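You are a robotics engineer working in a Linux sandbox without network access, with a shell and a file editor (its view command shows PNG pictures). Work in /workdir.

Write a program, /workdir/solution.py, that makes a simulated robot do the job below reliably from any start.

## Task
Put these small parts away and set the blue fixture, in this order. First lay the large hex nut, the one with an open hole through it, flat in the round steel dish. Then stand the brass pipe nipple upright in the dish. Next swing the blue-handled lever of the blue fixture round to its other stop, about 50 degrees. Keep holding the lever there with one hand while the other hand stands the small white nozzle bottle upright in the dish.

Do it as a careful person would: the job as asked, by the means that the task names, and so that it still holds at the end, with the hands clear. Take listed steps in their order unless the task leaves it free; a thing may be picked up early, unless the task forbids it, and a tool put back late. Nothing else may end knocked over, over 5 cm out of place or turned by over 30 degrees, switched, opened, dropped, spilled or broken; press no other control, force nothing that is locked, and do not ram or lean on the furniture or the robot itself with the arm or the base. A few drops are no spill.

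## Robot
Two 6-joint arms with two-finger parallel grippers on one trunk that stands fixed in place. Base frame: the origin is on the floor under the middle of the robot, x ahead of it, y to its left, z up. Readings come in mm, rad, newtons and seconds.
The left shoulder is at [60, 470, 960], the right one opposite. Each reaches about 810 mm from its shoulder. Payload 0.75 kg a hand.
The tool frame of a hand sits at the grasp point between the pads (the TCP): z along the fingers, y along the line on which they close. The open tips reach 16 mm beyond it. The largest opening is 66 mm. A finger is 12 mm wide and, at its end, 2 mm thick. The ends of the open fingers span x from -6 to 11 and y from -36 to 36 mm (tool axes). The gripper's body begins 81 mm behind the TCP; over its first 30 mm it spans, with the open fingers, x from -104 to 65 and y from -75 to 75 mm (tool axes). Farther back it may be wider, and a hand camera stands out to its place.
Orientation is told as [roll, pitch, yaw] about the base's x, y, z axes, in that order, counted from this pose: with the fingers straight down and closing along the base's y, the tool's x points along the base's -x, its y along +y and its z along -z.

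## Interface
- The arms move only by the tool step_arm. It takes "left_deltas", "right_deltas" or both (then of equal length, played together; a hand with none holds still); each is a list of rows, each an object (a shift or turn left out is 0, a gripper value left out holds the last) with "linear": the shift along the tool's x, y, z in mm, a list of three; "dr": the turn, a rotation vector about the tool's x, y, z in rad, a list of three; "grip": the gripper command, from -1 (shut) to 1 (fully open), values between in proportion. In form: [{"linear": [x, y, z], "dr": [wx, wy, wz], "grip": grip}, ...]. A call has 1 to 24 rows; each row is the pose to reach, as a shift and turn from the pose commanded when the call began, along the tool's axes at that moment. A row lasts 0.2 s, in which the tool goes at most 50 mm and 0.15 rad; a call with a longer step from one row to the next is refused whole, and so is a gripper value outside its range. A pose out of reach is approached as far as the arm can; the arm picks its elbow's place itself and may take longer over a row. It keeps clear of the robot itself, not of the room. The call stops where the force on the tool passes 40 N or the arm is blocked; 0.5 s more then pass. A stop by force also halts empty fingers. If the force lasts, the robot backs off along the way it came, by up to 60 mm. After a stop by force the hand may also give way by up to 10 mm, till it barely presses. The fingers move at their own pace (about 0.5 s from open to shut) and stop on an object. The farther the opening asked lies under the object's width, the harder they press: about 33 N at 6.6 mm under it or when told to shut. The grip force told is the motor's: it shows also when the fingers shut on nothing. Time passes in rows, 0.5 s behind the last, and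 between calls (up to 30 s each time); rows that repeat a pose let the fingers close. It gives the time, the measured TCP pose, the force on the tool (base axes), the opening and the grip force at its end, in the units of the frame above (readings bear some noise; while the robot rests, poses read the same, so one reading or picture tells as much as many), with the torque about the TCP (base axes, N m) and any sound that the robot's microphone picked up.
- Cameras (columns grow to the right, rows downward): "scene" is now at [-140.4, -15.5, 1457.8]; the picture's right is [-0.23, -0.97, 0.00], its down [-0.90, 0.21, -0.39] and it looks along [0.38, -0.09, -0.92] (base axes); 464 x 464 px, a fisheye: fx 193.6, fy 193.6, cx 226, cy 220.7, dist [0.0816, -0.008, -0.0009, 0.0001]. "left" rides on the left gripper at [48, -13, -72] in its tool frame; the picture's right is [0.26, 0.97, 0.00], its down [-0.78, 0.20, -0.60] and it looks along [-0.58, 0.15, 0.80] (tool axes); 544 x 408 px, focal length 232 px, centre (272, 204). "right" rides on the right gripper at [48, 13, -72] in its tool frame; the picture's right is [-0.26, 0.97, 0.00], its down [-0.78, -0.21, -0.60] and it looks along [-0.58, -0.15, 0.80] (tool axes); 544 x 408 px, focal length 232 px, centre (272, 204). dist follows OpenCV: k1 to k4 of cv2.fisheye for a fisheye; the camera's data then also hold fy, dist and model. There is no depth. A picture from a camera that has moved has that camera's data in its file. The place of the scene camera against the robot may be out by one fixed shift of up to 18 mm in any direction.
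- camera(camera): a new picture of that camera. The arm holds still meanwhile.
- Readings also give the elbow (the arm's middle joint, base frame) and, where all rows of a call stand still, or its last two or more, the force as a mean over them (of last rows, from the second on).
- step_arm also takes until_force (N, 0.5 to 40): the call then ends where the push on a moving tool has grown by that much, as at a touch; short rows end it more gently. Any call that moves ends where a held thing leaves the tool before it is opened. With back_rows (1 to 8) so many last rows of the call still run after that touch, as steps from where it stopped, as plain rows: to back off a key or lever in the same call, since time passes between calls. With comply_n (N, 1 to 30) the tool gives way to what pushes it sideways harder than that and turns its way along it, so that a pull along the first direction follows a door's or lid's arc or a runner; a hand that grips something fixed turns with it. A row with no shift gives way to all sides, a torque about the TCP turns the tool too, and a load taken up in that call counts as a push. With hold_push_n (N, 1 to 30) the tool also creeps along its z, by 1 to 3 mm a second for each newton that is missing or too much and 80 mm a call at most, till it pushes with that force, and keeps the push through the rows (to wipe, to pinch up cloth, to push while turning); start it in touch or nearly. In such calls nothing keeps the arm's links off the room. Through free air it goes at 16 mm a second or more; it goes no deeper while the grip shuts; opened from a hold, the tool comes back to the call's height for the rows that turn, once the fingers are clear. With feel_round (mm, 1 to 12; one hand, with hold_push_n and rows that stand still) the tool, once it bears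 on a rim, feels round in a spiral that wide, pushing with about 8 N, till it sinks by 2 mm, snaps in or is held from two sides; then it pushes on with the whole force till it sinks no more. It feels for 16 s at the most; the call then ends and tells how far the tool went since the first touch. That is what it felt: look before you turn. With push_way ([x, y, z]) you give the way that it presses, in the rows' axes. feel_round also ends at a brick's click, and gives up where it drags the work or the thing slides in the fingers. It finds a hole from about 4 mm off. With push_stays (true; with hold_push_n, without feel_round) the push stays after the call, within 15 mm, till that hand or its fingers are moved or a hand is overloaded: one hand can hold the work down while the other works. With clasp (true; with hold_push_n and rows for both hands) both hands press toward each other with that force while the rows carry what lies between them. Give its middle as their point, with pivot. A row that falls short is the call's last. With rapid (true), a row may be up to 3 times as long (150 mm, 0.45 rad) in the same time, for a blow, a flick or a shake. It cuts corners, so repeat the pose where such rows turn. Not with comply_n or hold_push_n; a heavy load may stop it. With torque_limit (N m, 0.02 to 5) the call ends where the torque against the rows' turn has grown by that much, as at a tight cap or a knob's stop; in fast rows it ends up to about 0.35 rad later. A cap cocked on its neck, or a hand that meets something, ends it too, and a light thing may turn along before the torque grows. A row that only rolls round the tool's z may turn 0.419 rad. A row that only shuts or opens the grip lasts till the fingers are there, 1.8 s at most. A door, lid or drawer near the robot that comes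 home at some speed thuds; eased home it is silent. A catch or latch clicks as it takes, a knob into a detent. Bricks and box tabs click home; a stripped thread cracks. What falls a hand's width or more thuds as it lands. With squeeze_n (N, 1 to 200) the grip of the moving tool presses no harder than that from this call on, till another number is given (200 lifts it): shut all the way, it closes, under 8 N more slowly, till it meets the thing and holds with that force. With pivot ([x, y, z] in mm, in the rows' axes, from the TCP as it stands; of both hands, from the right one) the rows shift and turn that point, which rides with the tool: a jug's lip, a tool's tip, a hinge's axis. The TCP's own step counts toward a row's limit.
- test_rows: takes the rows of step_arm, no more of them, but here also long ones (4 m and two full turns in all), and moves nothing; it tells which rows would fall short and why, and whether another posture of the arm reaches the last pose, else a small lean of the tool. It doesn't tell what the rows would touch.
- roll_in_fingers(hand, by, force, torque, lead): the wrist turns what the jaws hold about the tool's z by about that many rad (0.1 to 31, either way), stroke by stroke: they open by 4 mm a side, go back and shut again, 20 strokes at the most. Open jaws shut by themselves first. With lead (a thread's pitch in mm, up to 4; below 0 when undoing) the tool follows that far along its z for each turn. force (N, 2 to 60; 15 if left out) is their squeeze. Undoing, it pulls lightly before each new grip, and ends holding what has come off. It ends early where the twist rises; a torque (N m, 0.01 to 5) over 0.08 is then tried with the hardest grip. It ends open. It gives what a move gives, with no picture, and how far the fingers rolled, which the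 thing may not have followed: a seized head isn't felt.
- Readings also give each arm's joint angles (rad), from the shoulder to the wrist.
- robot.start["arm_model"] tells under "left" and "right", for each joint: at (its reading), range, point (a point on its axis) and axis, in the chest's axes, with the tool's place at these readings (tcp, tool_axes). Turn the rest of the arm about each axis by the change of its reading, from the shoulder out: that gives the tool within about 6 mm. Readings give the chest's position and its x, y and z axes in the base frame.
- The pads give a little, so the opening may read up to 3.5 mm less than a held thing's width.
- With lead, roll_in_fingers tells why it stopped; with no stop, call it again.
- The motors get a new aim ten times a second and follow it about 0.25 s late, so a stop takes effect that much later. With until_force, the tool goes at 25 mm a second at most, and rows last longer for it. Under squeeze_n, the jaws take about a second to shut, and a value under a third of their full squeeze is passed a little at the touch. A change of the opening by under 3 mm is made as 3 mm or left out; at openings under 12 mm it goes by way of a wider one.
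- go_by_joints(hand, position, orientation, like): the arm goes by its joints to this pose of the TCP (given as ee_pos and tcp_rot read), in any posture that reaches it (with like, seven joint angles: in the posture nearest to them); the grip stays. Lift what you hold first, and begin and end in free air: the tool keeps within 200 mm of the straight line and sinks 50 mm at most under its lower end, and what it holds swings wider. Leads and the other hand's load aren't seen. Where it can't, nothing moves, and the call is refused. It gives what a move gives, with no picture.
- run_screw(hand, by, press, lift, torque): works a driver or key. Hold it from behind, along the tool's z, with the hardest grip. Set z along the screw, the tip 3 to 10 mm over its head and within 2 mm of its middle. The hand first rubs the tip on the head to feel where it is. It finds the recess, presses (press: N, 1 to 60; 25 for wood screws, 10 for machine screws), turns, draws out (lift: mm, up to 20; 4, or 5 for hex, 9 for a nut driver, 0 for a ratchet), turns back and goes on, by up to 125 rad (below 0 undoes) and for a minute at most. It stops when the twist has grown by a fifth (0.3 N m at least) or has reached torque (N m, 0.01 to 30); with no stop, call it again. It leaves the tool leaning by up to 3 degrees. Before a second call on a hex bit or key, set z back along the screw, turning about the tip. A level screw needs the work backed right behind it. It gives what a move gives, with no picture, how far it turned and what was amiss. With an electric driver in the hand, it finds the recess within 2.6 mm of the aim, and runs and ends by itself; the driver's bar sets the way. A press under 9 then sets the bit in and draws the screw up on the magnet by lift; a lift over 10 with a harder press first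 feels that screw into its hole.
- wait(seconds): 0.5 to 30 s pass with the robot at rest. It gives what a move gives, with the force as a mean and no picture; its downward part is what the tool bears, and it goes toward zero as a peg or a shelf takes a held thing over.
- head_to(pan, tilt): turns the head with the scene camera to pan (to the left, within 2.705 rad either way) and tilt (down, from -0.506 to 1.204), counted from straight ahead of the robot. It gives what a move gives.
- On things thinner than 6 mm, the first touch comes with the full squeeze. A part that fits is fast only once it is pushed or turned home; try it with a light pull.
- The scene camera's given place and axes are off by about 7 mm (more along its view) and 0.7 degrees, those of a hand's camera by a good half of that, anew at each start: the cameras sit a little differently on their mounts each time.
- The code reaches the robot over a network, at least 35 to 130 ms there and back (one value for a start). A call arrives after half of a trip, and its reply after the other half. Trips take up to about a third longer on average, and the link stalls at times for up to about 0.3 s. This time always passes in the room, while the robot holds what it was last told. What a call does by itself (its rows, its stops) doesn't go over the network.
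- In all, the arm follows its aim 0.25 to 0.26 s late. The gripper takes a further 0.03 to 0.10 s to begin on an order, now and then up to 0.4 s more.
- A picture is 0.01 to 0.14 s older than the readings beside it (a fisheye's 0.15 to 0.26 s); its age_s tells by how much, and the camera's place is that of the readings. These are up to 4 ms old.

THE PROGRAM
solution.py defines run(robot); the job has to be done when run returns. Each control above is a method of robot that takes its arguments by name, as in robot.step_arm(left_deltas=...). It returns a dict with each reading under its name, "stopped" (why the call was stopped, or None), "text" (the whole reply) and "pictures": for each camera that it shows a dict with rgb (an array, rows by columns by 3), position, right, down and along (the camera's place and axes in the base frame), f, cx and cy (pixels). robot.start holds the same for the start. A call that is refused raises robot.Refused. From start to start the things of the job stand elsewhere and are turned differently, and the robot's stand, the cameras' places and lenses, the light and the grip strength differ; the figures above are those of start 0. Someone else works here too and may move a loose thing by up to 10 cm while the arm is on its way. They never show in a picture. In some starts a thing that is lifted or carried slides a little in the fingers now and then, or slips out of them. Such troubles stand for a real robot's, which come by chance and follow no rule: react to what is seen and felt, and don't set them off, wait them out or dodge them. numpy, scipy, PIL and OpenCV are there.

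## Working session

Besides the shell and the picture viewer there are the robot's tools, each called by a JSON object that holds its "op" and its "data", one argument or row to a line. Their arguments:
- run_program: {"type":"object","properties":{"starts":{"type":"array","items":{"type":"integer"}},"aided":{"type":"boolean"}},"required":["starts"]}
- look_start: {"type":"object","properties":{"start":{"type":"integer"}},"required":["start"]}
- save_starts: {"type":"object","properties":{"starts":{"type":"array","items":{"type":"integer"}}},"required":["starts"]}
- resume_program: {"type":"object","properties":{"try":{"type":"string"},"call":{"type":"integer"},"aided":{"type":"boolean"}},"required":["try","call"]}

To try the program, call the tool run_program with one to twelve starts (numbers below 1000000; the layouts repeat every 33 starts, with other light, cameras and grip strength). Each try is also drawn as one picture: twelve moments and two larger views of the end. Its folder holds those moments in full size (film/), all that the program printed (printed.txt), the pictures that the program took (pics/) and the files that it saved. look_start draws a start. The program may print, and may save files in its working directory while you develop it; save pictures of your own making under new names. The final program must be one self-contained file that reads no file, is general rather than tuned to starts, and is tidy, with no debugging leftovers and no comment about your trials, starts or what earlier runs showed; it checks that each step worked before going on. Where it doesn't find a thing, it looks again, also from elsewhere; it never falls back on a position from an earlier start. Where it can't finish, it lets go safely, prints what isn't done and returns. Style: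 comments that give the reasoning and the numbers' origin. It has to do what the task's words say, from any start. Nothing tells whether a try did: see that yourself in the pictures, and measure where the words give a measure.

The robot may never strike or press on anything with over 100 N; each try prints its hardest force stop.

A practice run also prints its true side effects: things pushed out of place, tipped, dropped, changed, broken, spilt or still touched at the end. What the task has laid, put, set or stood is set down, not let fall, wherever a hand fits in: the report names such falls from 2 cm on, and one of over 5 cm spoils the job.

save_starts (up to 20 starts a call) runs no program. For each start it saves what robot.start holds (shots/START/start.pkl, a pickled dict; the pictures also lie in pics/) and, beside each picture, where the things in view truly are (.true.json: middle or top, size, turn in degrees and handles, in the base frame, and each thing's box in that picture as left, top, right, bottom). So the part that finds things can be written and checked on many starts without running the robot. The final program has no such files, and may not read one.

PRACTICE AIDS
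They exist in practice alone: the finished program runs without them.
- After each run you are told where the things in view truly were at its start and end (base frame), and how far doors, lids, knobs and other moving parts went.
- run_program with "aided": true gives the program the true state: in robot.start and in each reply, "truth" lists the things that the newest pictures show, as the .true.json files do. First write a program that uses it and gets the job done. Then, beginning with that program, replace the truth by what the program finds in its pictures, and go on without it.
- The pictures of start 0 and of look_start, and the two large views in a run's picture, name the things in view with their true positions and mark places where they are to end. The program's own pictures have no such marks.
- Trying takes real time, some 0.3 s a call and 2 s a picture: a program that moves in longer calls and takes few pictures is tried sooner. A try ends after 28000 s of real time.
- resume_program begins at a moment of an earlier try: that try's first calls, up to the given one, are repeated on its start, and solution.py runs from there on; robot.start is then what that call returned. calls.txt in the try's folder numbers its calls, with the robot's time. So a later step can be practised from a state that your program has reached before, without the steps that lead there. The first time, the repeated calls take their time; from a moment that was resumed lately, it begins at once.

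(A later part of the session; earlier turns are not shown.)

View /workdir/v/a.png

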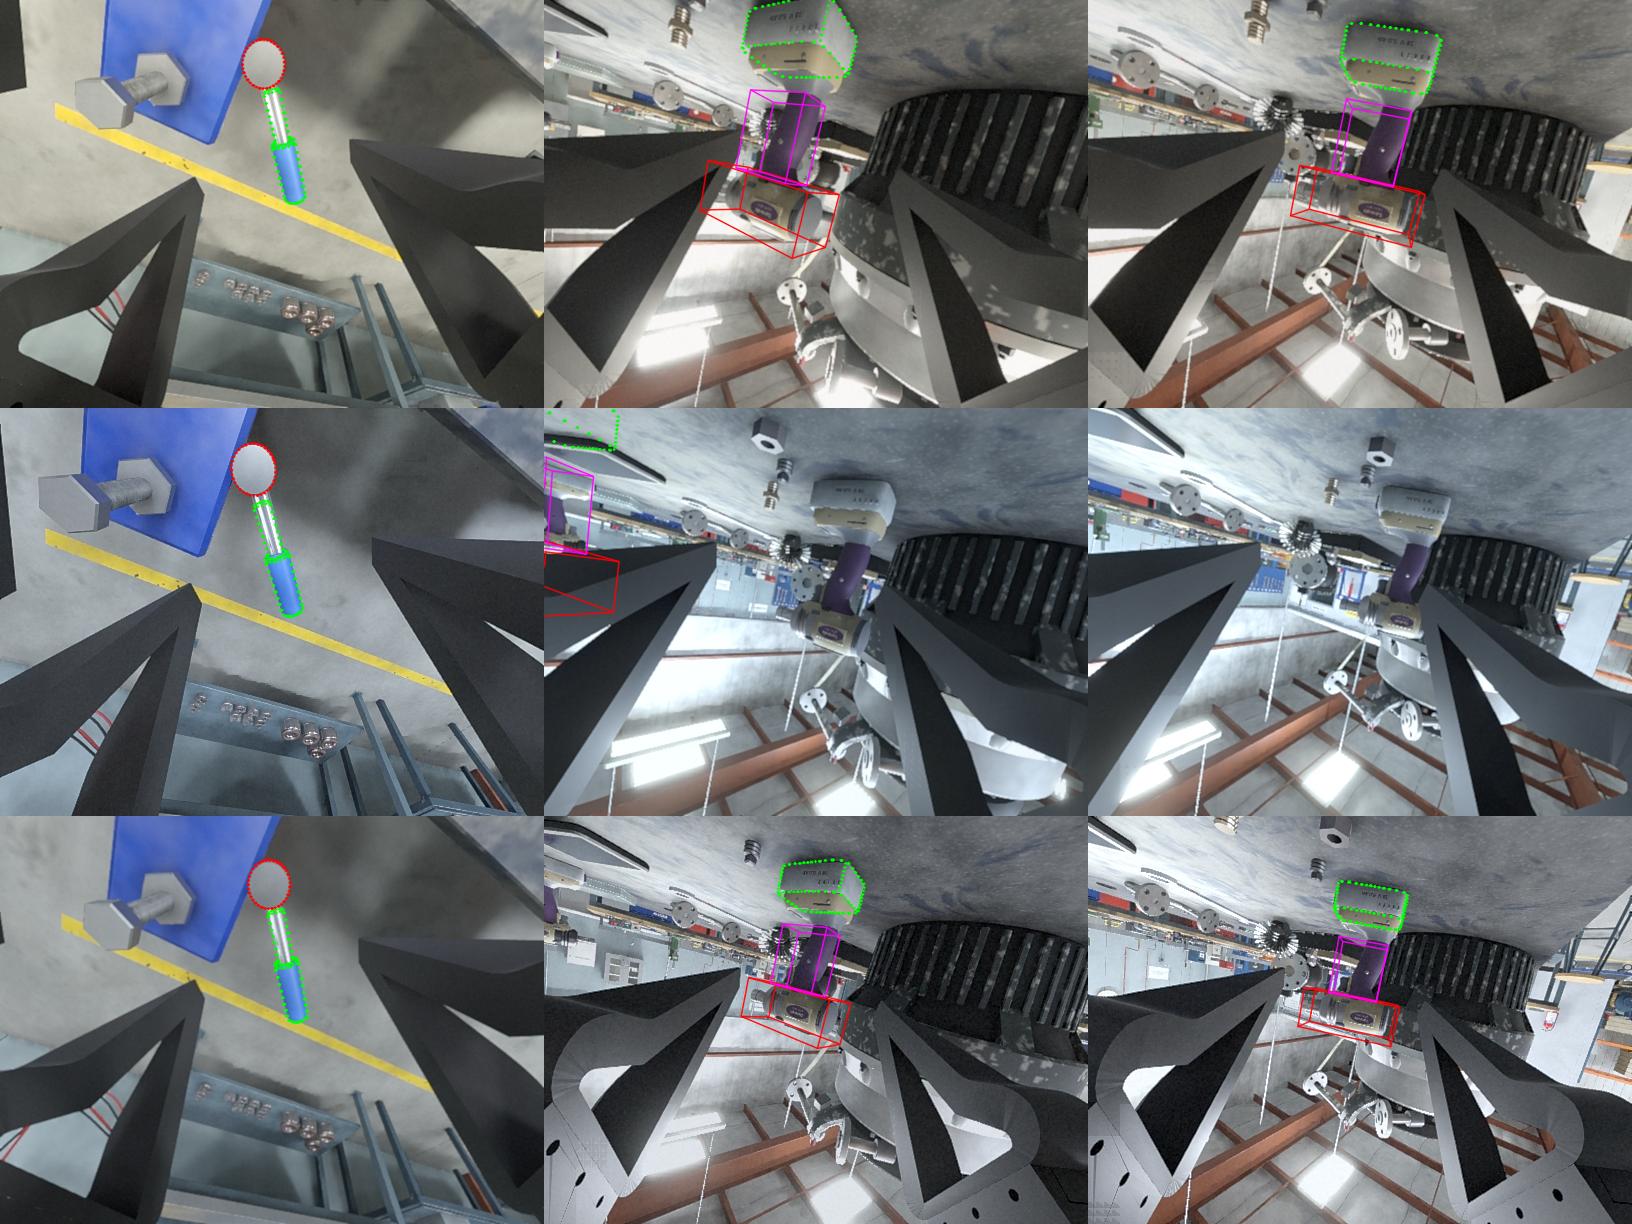

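```bash
cd /workdir; ls -la . src dev runs; wc -l src/*.py; cat src/p1_kin.py
```

```text
.:
total 80
drwxr-xr-x  9 agent agent  4096 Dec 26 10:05 .
drwxr-xr-x 22 root  root   4096 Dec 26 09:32 ..
drwxr-xr-x  2 agent agent  4096 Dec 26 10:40 dev
-rw-r--r--  1 agent agent   812 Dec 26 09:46 mont.py
drwxr-xr-x  2 agent agent  4096 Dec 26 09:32 pics
drwxr-xr-x 13 agent agent  4096 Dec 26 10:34 runs
drwxr-xr-x 35 agent agent  4096 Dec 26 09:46 shots
-rw-r--r--  1 agent agent 36283 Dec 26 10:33 solution.py
drwxr-xr-x  2 agent agent  4096 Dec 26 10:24 src
drwxr-xr-x  3 agent agent  4096 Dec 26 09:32 start0
-rw-r--r--  1 agent agent   547 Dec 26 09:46 summ.py
drwxr-xr-x  2 agent agent  4096 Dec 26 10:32 v

dev:
total 287680
drwxr-xr-x 2 agent agent     4096 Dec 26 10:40 .
drwxr-xr-x 9 agent agent     4096 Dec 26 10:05 ..
-rw-r--r-- 1 agent agent      500 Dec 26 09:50 a1.py
-rw-r--r-- 1 agent agent      576 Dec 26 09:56 a2.py
-rw-r--r-- 1 agent agent      952 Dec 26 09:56 a3.py
-rw-r--r-- 1 agent agent      499 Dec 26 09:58 a4.py
-rw-r--r-- 1 agent agent     1739 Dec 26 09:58 a5.py
-rw-r--r-- 1 agent agent     1394 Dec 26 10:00 a6.py
-rw-r--r-- 1 agent agent      434 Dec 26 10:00 a7.py
-rw-r--r-- 1 agent agent      600 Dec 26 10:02 a8.py
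-rw-r--r-- 1 agent agent     1685 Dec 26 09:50 an.py
-rw-r--r-- 1 agent agent      408 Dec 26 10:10 b1.py
-rw-r--r-- 1 agent agent      711 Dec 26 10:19 b2.py
-rw-r--r-- 1 agent agent      334 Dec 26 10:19 b3.py
-rw-r--r-- 1 agent agent      729 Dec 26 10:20 b4.py
-rw-r--r-- 1 agent agent      892 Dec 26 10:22 b5.py
-rw-r--r-- 1 agent agent      979 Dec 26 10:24 b6.py
-rw-r--r-- 1 agent agent     2253 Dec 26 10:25 b7.py
-rw-r--r-- 1 agent agent     2919 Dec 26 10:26 b8.py
-rw-r--r-- 1 agent agent     1766 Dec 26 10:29 b9.py
-rw-r--r-- 1 agent agent     1196 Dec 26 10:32 c1.py
-rw-r--r-- 1 agent agent      731 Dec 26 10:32 c2.py
-rw-r--r-- 1 agent agent      337 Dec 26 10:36 c3.py
-rw-r--r-- 1 agent agent     2085 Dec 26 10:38 c4.py
-rw-r--r-- 1 agent agent     1196 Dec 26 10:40 c5.py
-rw-r--r-- 1 agent agent 80008101 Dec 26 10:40 cache_007_start18.pkl
-rw-r--r-- 1 agent agent 80004040 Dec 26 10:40 cache_007_start23.pkl
-rw-r--r-- 1 agent agent 80028933 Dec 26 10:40 cache_007_start8.pkl
-rw-r--r-- 1 agent agent     1035 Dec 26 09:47 e1.py
-rw-r--r-- 1 agent agent     1856 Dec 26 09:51 e2.py
-rw-r--r-- 1 agent agent      917 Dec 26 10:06 e3.py
-rw-r--r-- 1 agent agent     3199 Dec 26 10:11 e4.py
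-rw-r--r-- 1 agent agent     1136 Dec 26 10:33 e5.py
-rw-r--r-- 1 agent agent     3706 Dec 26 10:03 fing.py
-rw-r--r-- 1 agent agent      414 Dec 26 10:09 g1.py
-rw-r--r-- 1 agent agent     1499 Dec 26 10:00 kin.py
-rw-r--r-- 1 agent agent      844 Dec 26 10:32 lay.py
-rw-r--r-- 1 agent agent     3380 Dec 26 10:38 ld.py
-rw-r--r-- 1 agent agent     2142 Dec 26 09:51 lib0.py
-rw-r--r-- 1 agent agent      950 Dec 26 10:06 rec.py
-rw-r--r-- 1 agent agent     3219 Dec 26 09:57 sfm.py
-rw-r--r-- 1 agent agent 18116370 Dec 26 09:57 sfm_004_start0.pkl
-rw-r--r-- 1 agent agent 18127607 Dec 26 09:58 sfm_004_start11.pkl
-rw-r--r-- 1 agent agent 18126770 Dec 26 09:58 sfm_004_start22.pkl
-rw-r--r-- 1 agent agent      849 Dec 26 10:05 t1.py

runs:
total 52
drwxr-xr-x 13 agent agent 4096 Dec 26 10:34 .
drwxr-xr-x  9 agent agent 4096 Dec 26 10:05 ..
drwxr-xr-x  4 agent agent 4096 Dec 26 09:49 003_start0
drwxr-xr-x  4 agent agent 4096 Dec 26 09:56 004_start0
drwxr-xr-x  4 agent agent 4096 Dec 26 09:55 004_start11
drwxr-xr-x  4 agent agent 4096 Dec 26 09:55 004_start22
drwxr-xr-x  4 agent agent 4096 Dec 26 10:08 005_start1
drwxr-xr-x  4 agent agent 4096 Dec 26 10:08 005_start12
drwxr-xr-x  4 agent agent 4096 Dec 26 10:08 005_start18
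drwxr-xr-x  4 agent agent 4096 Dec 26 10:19 006_start0
drwxr-xr-x  4 agent agent 4096 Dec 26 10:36 007_start18
drwxr-xr-x  4 agent agent 4096 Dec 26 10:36 007_start23
drwxr-xr-x  4 agent agent 4096 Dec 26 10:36 007_start8

src:
total 52
drwxr-xr-x 2 agent agent  4096 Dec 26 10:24 .
drwxr-xr-x 9 agent agent  4096 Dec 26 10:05 ..
-rw-r--r-- 1 agent agent  3460 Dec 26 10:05 p1_kin.py
-rw-r--r-- 1 agent agent 14520 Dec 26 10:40 p2_cal.py
-rw-r--r-- 1 agent agent 13279 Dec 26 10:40 p3_find.py
-rw-r--r-- 1 agent agent  5645 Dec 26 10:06 p5_arm.py
   87 src/p1_kin.py
  264 src/p2_cal.py
  212 src/p3_find.py
  115 src/p5_arm.py
  678 total
import itertools

import cv2
import numpy as np
from scipy.ndimage import map_coordinates
from scipy.optimize import least_squares, minimize
from scipy.spatial.transform import Rotation

# --------------------------------------------------------------------------------------
# Kinematics. Lengths are in mm and angles in rad, in the base frame unless told otherwise.
# --------------------------------------------------------------------------------------

SHOULDER = {"left": np.array([60.0, 470.0, 960.0]), "right": np.array([60.0, -470.0, 960.0])}
# Link lengths as arm_model gives them; the upper arm is cranked against its joint's zero.
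UPPER_ARM, CRANK, FOREARM, HAND_LENGTH = 305.85, 0.196, 300.0, 199.7
# Turns the readings (without the dummy third joint) into the angles that are used here.
JOINT_SIGN = {"left": np.array([-1, 1, 1, -1, 1, -1]), "right": np.ones(6)}
FINGERS_DOWN = np.diag([-1.0, 1.0, -1.0])
UP = np.array([0.0, 0.0, 1.0])
FULL_OPENING = 66.0


def turn(axis, angle):
    """Rotation matrices about a coordinate axis (1 is y, 2 is z) for an array of angles."""
    angle = np.asarray(angle, float)
    i, j = (axis + 1) % 3, (axis + 2) % 3
    m = np.zeros(angle.shape + (3, 3))
    m[..., axis, axis] = 1
    m[..., i, i] = m[..., j, j] = np.cos(angle)
    m[..., j, i] = np.sin(angle)
    m[..., i, j] = -np.sin(angle)
    return m


def wrap(angle, period=2 * np.pi):
    return (angle + period / 2) % period - period / 2


def heading(angle):
    """The level unit vector at that angle from the base's x."""
    angle = np.asarray(angle, float)
    return np.stack([np.cos(angle), np.sin(angle), 0 * angle], -1)


def bearing(vector):
    return np.arctan2(vector[1], vector[0])


def length(vector):
    return np.linalg.norm(vector, axis=-1)


def tool_axes(pose):
    """A pose is (x, y, z, yaw, tilt): the fingers close along a level line and lean from
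    straight down by tilt toward the heading yaw, with the camera on their underside."""
    return turn(2, pose[..., 3]) @ turn(1, -pose[..., 4]) @ FINGERS_DOWN


def as_pose(tcp, axes):
    yaw = np.arctan2(-axes[0, 1], axes[1, 1])
    return np.r_[tcp, yaw, np.arctan2(axes[:, 2] @ heading(yaw), -axes[2, 2])]


def forward(side, q):
    """TCP, tool axes, elbow and wrist for joint angles q."""
    waist = turn(2, q[..., 0])
    elbow = SHOULDER[side] + UPPER_ARM * (waist @ turn(1, q[..., 1] + CRANK))[..., 2]
    forearm = waist @ turn(1, q[..., 1] + q[..., 2])
    wrist = elbow + FOREARM * forearm[..., 2]
    axes = forearm @ turn(2, q[..., 3]) @ turn(1, q[..., 4]) @ turn(2, q[..., 5])
    return wrist + HAND_LENGTH * axes[..., 2], axes, elbow, wrist


def inverse(side, tcp, axes):
    """Joint angles with the elbow up; a wrist out of reach gives a straight arm."""
    w = tcp - HAND_LENGTH * axes[..., 2] - SHOULDER[side]
    waist = np.arctan2(w[..., 1], w[..., 0])
    bend = np.arccos(np.clip((length(w) ** 2 - UPPER_ARM ** 2 - FOREARM ** 2)
                             / (2 * UPPER_ARM * FOREARM), -1, 1))
    upper = (np.arctan2(length(w[..., :2]), w[..., 2])
             - np.arctan2(FOREARM * np.sin(bend), UPPER_ARM + FOREARM * np.cos(bend)))
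    m = np.swapaxes(turn(2, waist) @ turn(1, upper + bend), -1, -2) @ axes
    return np.stack([waist, upper - CRANK, bend + CRANK, np.arctan2(m[..., 1, 2], m[..., 0, 2]),
                     np.arccos(np.clip(m[..., 2, 2], -1, 1)),
                     np.arctan2(m[..., 2, 1], -m[..., 2, 0])], -1)
```

```bash
cd /workdir; cat src/p2_cal.py
```

```text
# --------------------------------------------------------------------------------------
# Cameras and self-calibration. The joint readings are off by a few degrees, which turns
# the hand's camera too. These offsets are found from the bench's speckled top, which has
# to lie in one level plane in all pictures; the camera's seat is found from the fingertips.
# --------------------------------------------------------------------------------------

BENCH_GUESS = 880.0  # height of the workbench; only the first guess, it is then measured
# The left camera's nominal place and axes (columns: right, down, along) in the tool frame.
CAMERA_PLACE = np.array([48.2, -12.8, -72.8])
CAMERA_AXES = Rotation.from_matrix([[0.2560, -0.7758, -0.5767], [0.9667, 0.2054, 0.1528],
                                    [0.0, -0.5966, 0.8025]]).as_matrix()
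# The tip of the open +y finger as the camera sees it (tool frame): a point on its outer
# edge, the two corners of its end, and a point on its inner edge.
FINGERTIP = np.array([[13.8, 43.3, -6.6], [8.9, 33.2, 17.2], [-0.9, 32.7, 15.9], [-9.6, 35.0, -9.0]])
# Further corners of that finger; with the tip they enclose all that it hides.
FINGER_ROOT = np.array([[26, 54, -40], [-26, 36, -52], [-30, 60, -52], [26, 34, -40], [15, 56, -52.0]])
BLUE = (-1, 0, 1)  # weights of log red, green and blue: 0 on grey, about 1 on the fixture and its lever


def sample(image, uv):
    """An image's values at pixel positions (any array of column, row); outside, those of its border."""
    if np.iscomplexobj(image):
        return sample(image.view(np.float32).reshape(*image.shape, 2), uv).view(np.complex64)[..., 0]
    flat = np.clip(uv, -1, 2000).astype(np.float32).reshape(-1, 1, 2)
    # OpenCV's remap takes fewer than 2 ** 15 rows at a time.
    values = [cv2.remap(image, flat[k:k + 30000], None, cv2.INTER_LINEAR, borderMode=cv2.BORDER_REPLICATE)
              for k in range(0, len(flat), 30000)]
    return np.concatenate(values).reshape(np.shape(uv)[:-1] + image.shape[2:])


def smooth(image, sigma):
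    return cv2.GaussianBlur(image, (0, 0), sigma)


class View:
    """A picture with its camera's pose; a hand's picture takes it from the calibration."""

    def __init__(self, picture, calibration=None, opening=FULL_OPENING):
        self.rgb = np.asarray(picture["rgb"], np.float32)
        self.size = self.rgb.shape[1::-1]
        self.focal = float(picture["f"])
        self.centre = np.array([picture["cx"], picture["cy"]], float)
        self.fisheye = picture.get("dist") if picture.get("model") == "fisheye" else None
        self.place = np.array(picture["position"], float)
        self.axes = Rotation.from_matrix(
            np.array([picture["right"], picture["down"], picture["along"]]).T).as_matrix()
        # Edges are weighed on a log scale, which makes them independent of the exposure.
        self.log = np.log(self.rgb.mean(2) + 10)
        self.calibration, self.opening, self.fields = calibration, opening, {}
        self.clear = np.ones(self.log.shape, np.float32)
        if calibration:
            axes = self.axes @ calibration.nominal_axes.T
            self.reading = inverse(calibration.side, self.place - axes @ calibration.nominal_place, axes)
            self.update()

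    def update(self):
        """Takes over the newest calibration and masks what the fingers hide."""
        self.tcp, self.tool, self.place, self.axes = self.calibration.camera(self.reading)
        self.clear[:] = 1
        for sign in (1, -1):
            finger = (np.r_[FINGERTIP, FINGER_ROOT] - [0, (FULL_OPENING - self.opening) / 2, 0]) * [1, sign, 1]
            outline = self.project(self.tcp + finger @ self.tool.T)
            cv2.fillConvexPoly(self.clear, cv2.convexHull(np.round(outline).astype(np.int32)), 0)
        self.clear = cv2.erode(self.clear, np.ones((7, 7), np.uint8), borderValue=0)

    def project(self, points):
        c = (points - self.place) @ self.axes
        if self.fisheye is None:
            return self.centre + self.focal * c[..., :2] / np.maximum(c[..., 2:], 1e-3)
        off_axis = length(c[..., :2])[..., None] + 1e-9
        angle = np.arctan2(off_axis, c[..., 2:])
        angle = angle * (1 + sum(k * angle ** (2 * n + 2) for n, k in enumerate(self.fisheye)))
        return self.centre + self.focal * angle * c[..., :2] / off_axis

    def pixels_per_mm(self, points):
        return self.focal / length(points[..., :3] - self.place)

    def visible(self, uv):
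        """1 where a pixel lies in the picture and beside the fingers, else 0."""
        return sample(self.clear, uv) > 0.5

    def tinted(self, weights):
        """A weighted sum of the logs of red, green and blue."""
        if weights not in self.fields:
            self.fields[weights] = smooth(np.log(self.rgb + 10) @ np.float32(weights), 0.8)
        return self.fields[weights]

    def ground(self, uv, z):
        """Where the rays of a hand camera's pixels meet the height z."""
        ray = np.concatenate([(uv - self.centre) / self.focal, np.ones(np.shape(uv)[:-1] + (1,))], -1) @ self.axes.T
        return self.place + ray * ((z - self.place[2]) / np.minimum(ray[..., 2:], -1e-3))

    def from_above(self, image, grid, z):
        """The image redrawn as a map of the plane at height z, and where that map is valid."""
        uv = self.project(grid.points(z))
        return sample(image, uv), self.visible(uv)


class Grid:
    """A level raster; its columns run along x and its rows along y."""

    def __init__(self, low, high, step):
        self.low, self.step = np.array(low[:2], float), step
        self.shape = tuple(((np.array(high[:2]) - self.low) / step + 1).astype(int)[::-1])

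    def points(self, z):
        rows, columns = np.indices(self.shape)
        return np.dstack([self.low[0] + columns * self.step, self.low[1] + rows * self.step,
                          np.full(self.shape, z)])

    def point(self, cell, z):
        xy = self.low + np.asarray(cell) * self.step
        return np.concatenate([xy, np.full(xy.shape[:-1] + (1,), z)], -1)

    def cell(self, point):
        return (point[..., :2] - self.low) / self.step


BENCH_GRID = Grid((180, -300), (980, 760), 1.0)  # all of the bench that the hands can reach


def bench_texture(view, bench):
    """The bench's speckles (1 to 6 mm in size) from above, and where they can be seen."""
    image, valid = view.from_above(smooth(view.log, 0.6), BENCH_GRID, bench)
    # Beyond about 60 degrees from the vertical the speckles smear out.
    valid &= length(BENCH_GRID.points(0)[..., :2] - view.place[:2]) < 1.9 * (view.place[2] - bench)
    # The fixture's mottled blue plates and printed white paper are level too, but lie higher.
    blueness = view.tinted(BLUE)
    white = cv2.morphologyEx((view.rgb.min(2) > 225).astype(np.uint8), cv2.MORPH_OPEN, np.ones((3, 3), np.uint8))
    other = (blueness > np.percentile(blueness, 25) + 0.45) | (cv2.dilate(white, np.ones((11, 11), np.uint8)) > 0)
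    valid &= view.from_above(other.astype(np.float32), BENCH_GRID, bench)[0] < 0.5
    weight = valid.astype(np.float32)
    fine, coarse = (smooth(image * weight, s) / (smooth(weight, s) + 1e-4) for s in (1.0, 5.0))
    # Clipping keeps the strong edges of things on the bench from outweighing the speckles.
    return np.clip(fine - coarse, -0.06, 0.06) * weight, valid


class Calibration:
    """What the readings of one arm have to be corrected by."""

    def __init__(self, side):
        self.side = side
        # Unknowns and their expected spread: six joint offsets (mostly in the wrist), the elbow's
        # sag at a level forearm, the camera's turn on its mount, and the bench's height.
        self.spread = np.array([0.012, 0.012, 0.015, 0.07, 0.04, 0.03, 0.015, 0.005, 0.005, 0.005, 12.0])
        self.bench_guess = BENCH_GUESS
        mirror = np.diag([1, 1 if side == "left" else -1, 1])
        self.nominal_place = mirror @ CAMERA_PLACE
        self.nominal_axes = mirror @ CAMERA_AXES * [mirror[1, 1], 1, 1]
        self.mount = self.nominal_place.copy()
        self.unknowns = np.zeros(len(self.spread))
        self.views, self.matches = [], []

    @property
    def bench(self):
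        return self.bench_guess + self.unknowns[10]

    def offsets(self, q, unknowns=None):
        """True minus read joint angles."""
        unknowns = self.unknowns if unknowns is None else unknowns
        sag = unknowns[6] * (np.sin(q[..., 1] + q[..., 2]) - 0.95)
        return unknowns[:6] + sag[..., None] * np.eye(6)[2]

    def camera(self, reading, unknowns=None):
        """True TCP, tool axes, camera place and camera axes at a joint reading."""
        unknowns = self.unknowns if unknowns is None else unknowns
        tcp, tool, _, _ = forward(self.side, reading + self.offsets(reading, unknowns))
        askew = Rotation.from_rotvec(unknowns[7:10]).as_matrix()
        return tcp, tool, tcp + tool @ self.mount, tool @ askew @ self.nominal_axes

    def find_mount(self, views):
        """Shifts the camera on the hand till the fingertips' outline lies on dark-to-light edges."""
        points, inward = [], []
        for sign in (1, -1):
            tip = FINGERTIP * [1, sign, 1]
            for a, b, count in zip(tip, tip[1:], (10, 5, 10)):
                points.append(a + (b - a) * np.linspace(0.1, 0.9, count)[:, None])
                inward += [sign] * count
        along = np.concatenate([np.gradient(p, axis=0) for p in points])
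        points, inward = np.concatenate(points), np.array(inward)

        def pixels(p, mounts):
            c = (p - mounts[..., None, :]) @ self.nominal_axes
            return views[0].centre + views[0].focal * c[..., :2] / c[..., 2:]

        tangent = pixels(points + 0.1 * along, self.mount) - pixels(points, self.mount)
        outward = tangent[:, ::-1] * [-1, 1] * (inward / length(tangent))[:, None]
        # The fingers stand still in the picture while the background changes, so the mean shows them best.
        image = smooth(np.mean([v.rgb.max(2) for v in views], 0), 0.7)
        mount = self.nominal_place
        for reach, step, gap in ((12, 1.0, 2.0), (1.5, 0.25, 1.0)):
            span = np.arange(-reach, reach + 0.01, step)
            mounts = mount + np.array(list(itertools.product(span, repeat=3)))
            uv = pixels(points, mounts)
            outside, inside = sample(image, uv + gap * outward), sample(image, uv - gap * outward)
            contrast = (outside - inside) / (sample(image, uv + 5 * outward) + 10)
            mount = mounts[np.argmax(np.minimum(contrast, 0.6).mean(1))]
        self.mount = mount

    def add(self, view):
        """Matches a picture's bench with the two most alike earlier ones, and solves anew."""
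        view.update()
        texture, valid = bench_texture(view, self.bench)
        alike = sorted(self.views, key=lambda v: length(v.place - view.place) + 150 * length(v.axes[:, 2] - view.axes[:, 2]))
        self.views.append(view)
        for other in alike[:2]:
            here, there = self.match(texture, valid, *bench_texture(other, self.bench))
            if len(here):
                self.matches.append((len(self.views) - 1, view.project(BENCH_GRID.point(here, self.bench)),
                                     self.views.index(other), other.project(BENCH_GRID.point(there, self.bench))))
        if self.matches:
            self.solve()

    @staticmethod
    def match(texture, valid, other, other_valid, half=14, search=20):
        """Cells of two bench maps that show the same speckles."""
        both = cv2.erode((valid & other_valid).astype(np.uint8), np.ones((2 * half + 1,) * 2, np.uint8))
        edge = half + search
        stride = max(8, int(np.sqrt(both.sum() / 250)))  # about 250 patches are plenty
        here, there = [], []
        for row, column in edge + stride * np.argwhere(both[edge:-edge:stride, edge:-edge:stride]):
            fit = cv2.matchTemplate(other[row - edge:row + edge + 1, column - edge:column + edge + 1],
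                                    texture[row - half:row + half + 1, column - half:column + half + 1],
                                    cv2.TM_CCOEFF_NORMED)
            _, best, _, (x, y) = cv2.minMaxLoc(fit)
            if best > 0.45 and 0 < x < 2 * search and 0 < y < 2 * search:
                # A parabola through the peak gives the fraction of a cell.
                peak = [(a - c) / (2 * (a + c - 2 * best) - 1e-9)
                        for a, c in ((fit[y, x - 1], fit[y, x + 1]), (fit[y - 1, x], fit[y + 1, x]))]
                here.append((column, row))
                there.append((column + x - search + peak[0], row + y - search + peak[1]))
        here, there = np.array(here, float), np.array(there, float)
        if len(here) >= 12:
            # Only points of one plane agree on a homography; that drops the things on the bench.
            _, agree = cv2.findHomography(here, there, cv2.RANSAC, 0.7)
            if agree is not None and agree.sum() >= 12:
                return here[agree.ravel() > 0], there[agree.ravel() > 0]
        return [], []

    def solve(self):
        readings = np.array([v.reading for v in self.views])
        first = np.concatenate([np.full(len(m[1]), m[0]) for m in self.matches])
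        second = np.concatenate([np.full(len(m[3]), m[2]) for m in self.matches])
        focal, centre = self.views[0].focal, self.views[0].centre
        rays = (np.concatenate([m[1] for m in self.matches]) - centre) / focal
        rays = np.c_[rays, np.ones(len(rays))]
        seen = np.concatenate([m[3] for m in self.matches])
        # The points of one pair share the pose's own noise, so a pair counts as about ten points.
        weight = np.concatenate([np.full(len(m[1]), np.sqrt(10 / len(m[1]))) for m in self.matches])[:, None]

        def misfit(scaled):
            unknowns = scaled * self.spread
            _, _, place, axes = self.camera(readings, unknowns)
            ray = np.einsum("nij,nj->ni", axes[first], rays)
            point = place[first] + ray * ((self.bench_guess + unknowns[10] - place[first, 2]) / ray[:, 2])[:, None]
            c = np.einsum("ni,nij->nj", point - place[second], axes[second])
            error = (centre + focal * c[:, :2] / c[:, 2:] - seen) / 0.5  # good to half a pixel
            return np.r_[(weight * error / (1 + (error / 2) ** 2) ** 0.25).ravel(), scaled]

        self.unknowns = least_squares(misfit, self.unknowns / self.spread, max_nfev=30).x * self.spread
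        for view in self.views:
            view.update()
```

```bash
cd /workdir; cat src/p3_find.py
```

```text
# --------------------------------------------------------------------------------------
# Finding things. All that matters here is round or hexagonal about one axis, so one matcher
# serves: it lays a thing's outline over the picture and asks whether edges run along it.
# A thing's place is (x, y, z of its middle, azimuth and lean of its axis, spin about it).
# --------------------------------------------------------------------------------------

SIXTH = np.pi / 3
ANGLES = np.arange(36) * np.pi / 18
HEXAGON = 1 / np.cos(wrap(ANGLES, SIXTH))  # radius at each angle over that of the flats


def body_axes(place):
    return turn(2, place[..., 3]) @ turn(1, place[..., 4]) @ turn(2, place[..., 5])


def unit(vector):
    return vector / (length(vector)[..., None] + 1e-9)


class Shape:
    """A body given by its section: (radius, height) corners, counter-clockwise. It is round, but
    for the corners listed in `flats`, whose radius is scaled by `plan`. `tint` weighs log red,
    green and blue so that the thing surely stands out from its surroundings by 1."""

    def __init__(self, name, section, flats=(), plan=HEXAGON, tint=None):
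        self.name, self.tint = name, tint
        self.spins = [0] if not flats else ANGLES[:6:2] if plan is HEXAGON else ANGLES[:18]
        section = np.array(section, float)
        self.radius, self.height = section.max(0)
        self.reversible = all((r, self.height - h) in map(tuple, section) for r, h in section)  # its ends are alike
        wide = section[section[:, 0] > 0.7 * self.radius, 1] - self.height / 2
        self.core = np.linspace(wide.min(), wide.max(), 9)[1:-1, None] * UP  # where its colour is taken
        radii = np.outer(section[:, 0], np.ones(36))
        radii[list(flats)] *= plan
        corners = radii[..., None] * heading(ANGLES) + (section[:, 1, None, None] - self.height / 2) * UP
        around, along = np.roll(corners, -1, 1) - corners, np.roll(corners, -1, 0) - corners
        normals = unit(np.cross(around + np.roll(around, -1, 0), along))
        # Pieces of edge: middle, extent, and the normals of the two faces that meet there.
        pieces = [(corners + around / 2, around, normals, np.roll(normals, 1, 0))]
        pieces += [(corners + along * (k + 0.5) / 8, along / 8, normals, np.roll(normals, 1, 1)) for k in range(8)]
        self.middles, self.extents, self.faces, self.other_faces = (
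            np.concatenate([piece[n].reshape(-1, 3) for piece in pieces]) for n in range(4))
        # A fold between two visible faces shows less surely than the rim against the background.
        # A section's corner on a straight wall stands for the line of a thread.
        bend = np.sum(self.faces * self.other_faces, 1)
        self.folds = np.where(bend < 0.85, 0.7, 0.35 * (bend > 0.999) * (np.arange(len(bend)) < radii.size))
        self.solid = np.zeros((int(2 * self.height) + 8, int(2 * self.radius) + 8), np.uint8)  # two cells a mm
        cv2.fillPoly(self.solid, [np.round(2 * section).astype(np.int32) + [0, 2]], 1)

    def outline(self, place, eye, count):
        """Evenly spread points and directions (body frame) of the edges that show from eye."""
        sight = unit((eye - place[:3]) @ body_axes(place) - self.middles)
        facing, other = np.einsum("ij,ij->i", self.faces, sight), np.einsum("ij,ij->i", self.other_faces, sight)
        weight = np.where(facing * other < 0, 1.0, self.folds * (facing > 0))
        chosen = np.flatnonzero(weight)
        ray = self.middles[chosen, None] + sight[chosen, None] * np.arange(2.5, 90, 1.2)[:, None]
        rows = np.clip(2 * ray[..., 2] + self.height + 2.5, 0, self.solid.shape[0] - 1).astype(int)
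        columns = np.clip(2 * np.hypot(ray[..., 0], ray[..., 1]) + 1.5, 0, self.solid.shape[1] - 1).astype(int)
        hidden = self.solid[rows, columns].any(1)
        total = np.cumsum(weight[chosen] * length(np.cross(self.extents[chosen], sight[chosen])) * ~hidden)
        chosen = chosen[np.searchsorted(total, (np.arange(count) + 0.5) / count * total[-1])]
        return self.middles[chosen], unit(self.extents[chosen])

    def upright(self, floor):
        """The places (x and y left open) that stand for all ways of standing on a floor."""
        return [np.array([0, 0, floor + self.height / 2, 0, 0, spin]) for spin in self.spins]

    def lying(self, floor):
        """The same for lying on its side."""
        return [np.array([0, 0, floor + self.radius, azimuth, np.pi / 2, 0]) for azimuth in ANGLES[:18 if self.reversible else 36]]


def edge_field(view, blur):
    """Per pixel a complex number: twice the angle of the gradient, and how plain the edge is (0 to 1)."""
    if blur not in view.fields:
        image = smooth(np.log(view.rgb + 10), 0.7 * blur)
        gradient = (cv2.Sobel(image, -1, 1, 0) + 1j * cv2.Sobel(image, -1, 0, 1)) * (blur / 8)
        squared = (gradient ** 2).mean(2)
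        real, imaginary, power = (smooth(a, 0.6 * blur) for a in (squared.real, squared.imag, (np.abs(gradient) ** 2).mean(2)))
        # Measuring against the strongest gradient nearby makes the field peak on the edge itself.
        power = (power + cv2.dilate(power, np.ones((2 * blur + 1,) * 2, np.uint8))) / 2
        # The bench's speckles have gradients of about 0.01 a pixel; three times that counts half.
        view.fields[blur] = ((real + 1j * imaginary) / (power + 0.03 ** 2)).astype(np.complex64)
    return view.fields[blur]


class Template:
    """A shape's outline as a view shows it at one place; it rates places near that one."""

    def __init__(self, shape, view, place, count):
        self.shape, self.view = shape, view
        self.points, directions = shape.outline(place, view.place, count)
        uv, ahead, core = (view.project(place[:3] + p @ body_axes(place).T)
                           for p in (self.points, self.points + directions, shape.core))
        tangent = (ahead - uv) @ [1, 1j] + 1e-9
        self.wanted = -np.conj(tangent) / tangent
        # All directions count alike, or any hatching would pass for a thread.
        self.weights = 1 / np.sum((1 + np.outer(self.wanted, np.conj(self.wanted)).real) ** 2, 1)
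        self.weights /= self.weights.sum()
        # Points a little outside the outline, all round, tell the colour of the surroundings.
        middle = view.project(place[:3])
        rays = heading(np.arange(12) * np.pi / 6)[:, :2]
        outermost = uv[np.argmax(uv @ rays.T, 0)]
        self.halo, self.core = outermost + rays * (2.5 + 3 * view.pixels_per_mm(place)) - middle, core - middle

    def fit(self, places, blur):
        """How well the picture's edges follow the outline, up to 1. What can't be seen counts a little against it."""
        uv = self.view.project(places[:, None, :3] + self.points @ np.swapaxes(body_axes(places), -1, -2))
        seen = self.view.visible(uv) * self.weights
        match = (sample(edge_field(self.view, blur), uv) * self.wanted).real
        return (match * seen).sum(1) / (0.8 * seen.sum(1) + 0.2)

    def stands_out(self, places):
        """0 to 1: how plainly the thing's own colour shows there and not round about."""
        if self.shape.tint is None:
            return np.zeros(len(places))
        tint = self.view.tinted(self.shape.tint)
        middles = self.view.project(places[:, None, :3])
        core, halo = (np.sort(np.where(self.view.visible(middles + o) > 0, sample(tint, middles + o), -99), 1)
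                      for o in (self.core, self.halo))
        # Not the very highest of each, so that a glint inside or a neighbour outside does no harm.
        return np.clip(core[:, -3] - halo[:, -2], 0, 1) * (halo[:, -6] > -99)

    def rating(self, places, blur):
        """The fit; for a thing with a colour of its own, raised where that shows and lowered where not."""
        share = 1.0 if self.shape.tint is None else 0.6 + 0.9 * self.stands_out(places)
        return self.fit(places, blur) * share


def blur_for(shape, view, place):
    """The blur (1, 2 or 4 pixels) at which the thing is some 25 blurs wide."""
    pixels = min(2 * shape.radius, 70) * view.pixels_per_mm(place)
    return int(2 ** np.clip(np.round(np.log2(pixels / 25)), 0, 2))


def refine(shape, views, place, spread):
    """The place nearby that fits the views best, and its rating; spread is how far each number may be off."""
    random = np.random.default_rng(0)
    start, spread = place, np.array(spread, float)
    for stage, shrink in enumerate((1, 0.7, 0.45, 0.3, 0.2, 0.12, 0.07, 0.04)):
        if stage % 2 == 0:
            templates = [Template(shape, view, place, 100) for view in views]
        places = place + shrink * spread * np.r_[np.zeros((1, 6)), random.normal(size=(100, 6))]
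        fit = np.mean([t.fit(places, max(blur_for(shape, t.view, place) >> stage // 3, 1)) for t in templates], 0)
        fit -= 0.01 * np.sum(((places - start) / (spread + 1e-9)) ** 2, 1)
        place = places[np.argsort(-fit)[:3]].mean(0)
    return place, np.mean([t.rating(place[None], 1)[0] for t in templates])


def search(shape, view, rests, allowed):
    """(rating, place) of the best matches in a picture, best first. `rests` are the ways in
    which the thing may rest, and `allowed` tells for points whether it may be there."""
    rough = []
    for rest, corner in itertools.product(rests, itertools.product(range(0, view.size[0], 48), range(0, view.size[1], 48))):
        # Within a tile the thing looks much the same, so one template is slid over it.
        blur = blur_for(shape, view, view.ground(np.add(corner, 24.0), rest[2]))
        uv = np.add(corner, np.mgrid[0:48:2 * blur, 0:48:2 * blur].reshape(2, -1).T)
        middles = view.ground(uv, rest[2])
        pixels = 2 * shape.radius * view.pixels_per_mm(middles)
        middles = middles[allowed(middles) & (pixels > 12) & (pixels < 500) & (view.visible(uv) > 0)]
        if len(middles):
            places = np.c_[middles, np.tile(rest[3:], (len(middles), 1))]
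            rating = Template(shape, view, places.mean(0), 48).rating(places, blur)
            rough.append((rating.max(), places[rating.argmax()], 2 * blur / view.pixels_per_mm(middles[0])))
    found = []
    for _, place, stride in sorted(rough, key=lambda entry: -entry[0])[:8]:
        turning = [0.12, 0, 0] if place[4] else [0, 0, 0.2 * (len(shape.spins) > 1)]
        place, rating = refine(shape, [view], place, [stride, stride, 1.5, *turning])
        found.append((rating, place))
    return sorted(found, key=lambda entry: -entry[0])


# Sizes as measured in close pictures of the parts.
NUT = Shape("nut", [(8.5, 0), (16, 0), (16, 17), (8.5, 17)], flats=(1, 2))
NIPPLE = Shape("nipple", [(0, 0), (8.5, 0), (10, 2), (10, 4.5), (10, 9), (10, 13.5), (10, 18.5), (13.5, 18.5), (13.5, 27.5),
                          (10, 27.5), (10, 32.5), (10, 37), (10, 41.5), (10, 44), (8.5, 46), (0, 46)],
               flats=(7, 8), tint=(6, 0, -6))
BOTTLE = Shape("bottle", [(0, 0), (14, 0), (14, 40), (5, 50), (2.3, 75), (0, 75)], tint=(3, 0, 0))
DISH = Shape("dish", [(0, 0), (60, 0), (84.5, 42), (83.5, 42), (58, 4), (0, 4)])
# The lever's steel rod, from the rim of its hub on, and its blue grip.
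LEVER = Shape("lever", [(0, 0), (8.5, 0), (8.5, 56), (12, 56), (14, 58), (14, 137), (12, 139), (0, 139)], tint=(-2, 0, 2))
HUB = Shape("hub", [(0, 0), (20, 0), (20, 20), (0, 20)])
HUB_TO_LEVER = 20 + LEVER.height / 2  # from the pivot to the middle of that shape
LEVER_HEIGHT = 16.0  # of its axis over the bench
# The battery on which the impact driver stands: 122 by 80 mm, with rounded corners.
BATTERY = Shape("battery", [(0, 0), (40, 0), (40, 42), (0, 42)], flats=(1, 2),
                plan=((np.cos(ANGLES) * 40 / 61) ** 10 + np.sin(ANGLES) ** 10) ** -0.1)


def find_lever(view, bench):
    """(rating, place) of the lever, or None: a blue bar of its grip's size, with the rod at one end."""
    grid, z = Grid((300, -750), (850, -50), 1.5), bench + LEVER_HEIGHT
    blueness, valid = view.from_above(view.tinted(BLUE), grid, z)
    blue = valid & (blueness > np.percentile(view.tinted(BLUE), 25) + 0.45)
    found = []
    for contour in cv2.findContours(blue.astype(np.uint8), cv2.RETR_EXTERNAL, cv2.CHAIN_APPROX_SIMPLE)[0]:
        cell, sides, degrees = cv2.minAreaRect(contour)
        if 18 < min(sides) * grid.step < 50 and 60 < max(sides) * grid.step < 130:
            along = np.radians(degrees + 90 * (sides[1] > sides[0]))
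            for azimuth in (wrap(along), wrap(along + np.pi)):
                middle = grid.point(cell, z) - LEVER.core[:, 2].mean() * heading(azimuth)
                found.append(refine(LEVER, [view], np.r_[middle, azimuth, np.pi / 2, 0], [4, 4, 3, 0.04, 0, 0])[::-1])
    return max(found, key=lambda entry: entry[0], default=None)


def find_driver(view, bench):
    """(rating, place) of the impact driver's battery, or None: a box with the purple grip over it."""
    purple = np.minimum(view.tinted((1, -1, 0)), view.tinted((0, -1, 1))) > 0.15  # the one colour with least green
    purple = smooth(purple * view.clear, 3.0)
    # The grip is purple from about 100 to 170 mm over the bench.
    found = search(BATTERY, view, BATTERY.upright(bench), lambda p: (p[:, 0] < 900) & (sample(purple, view.project(p + 110 * UP)) > 0.15))
    return found[0] if found else None
```

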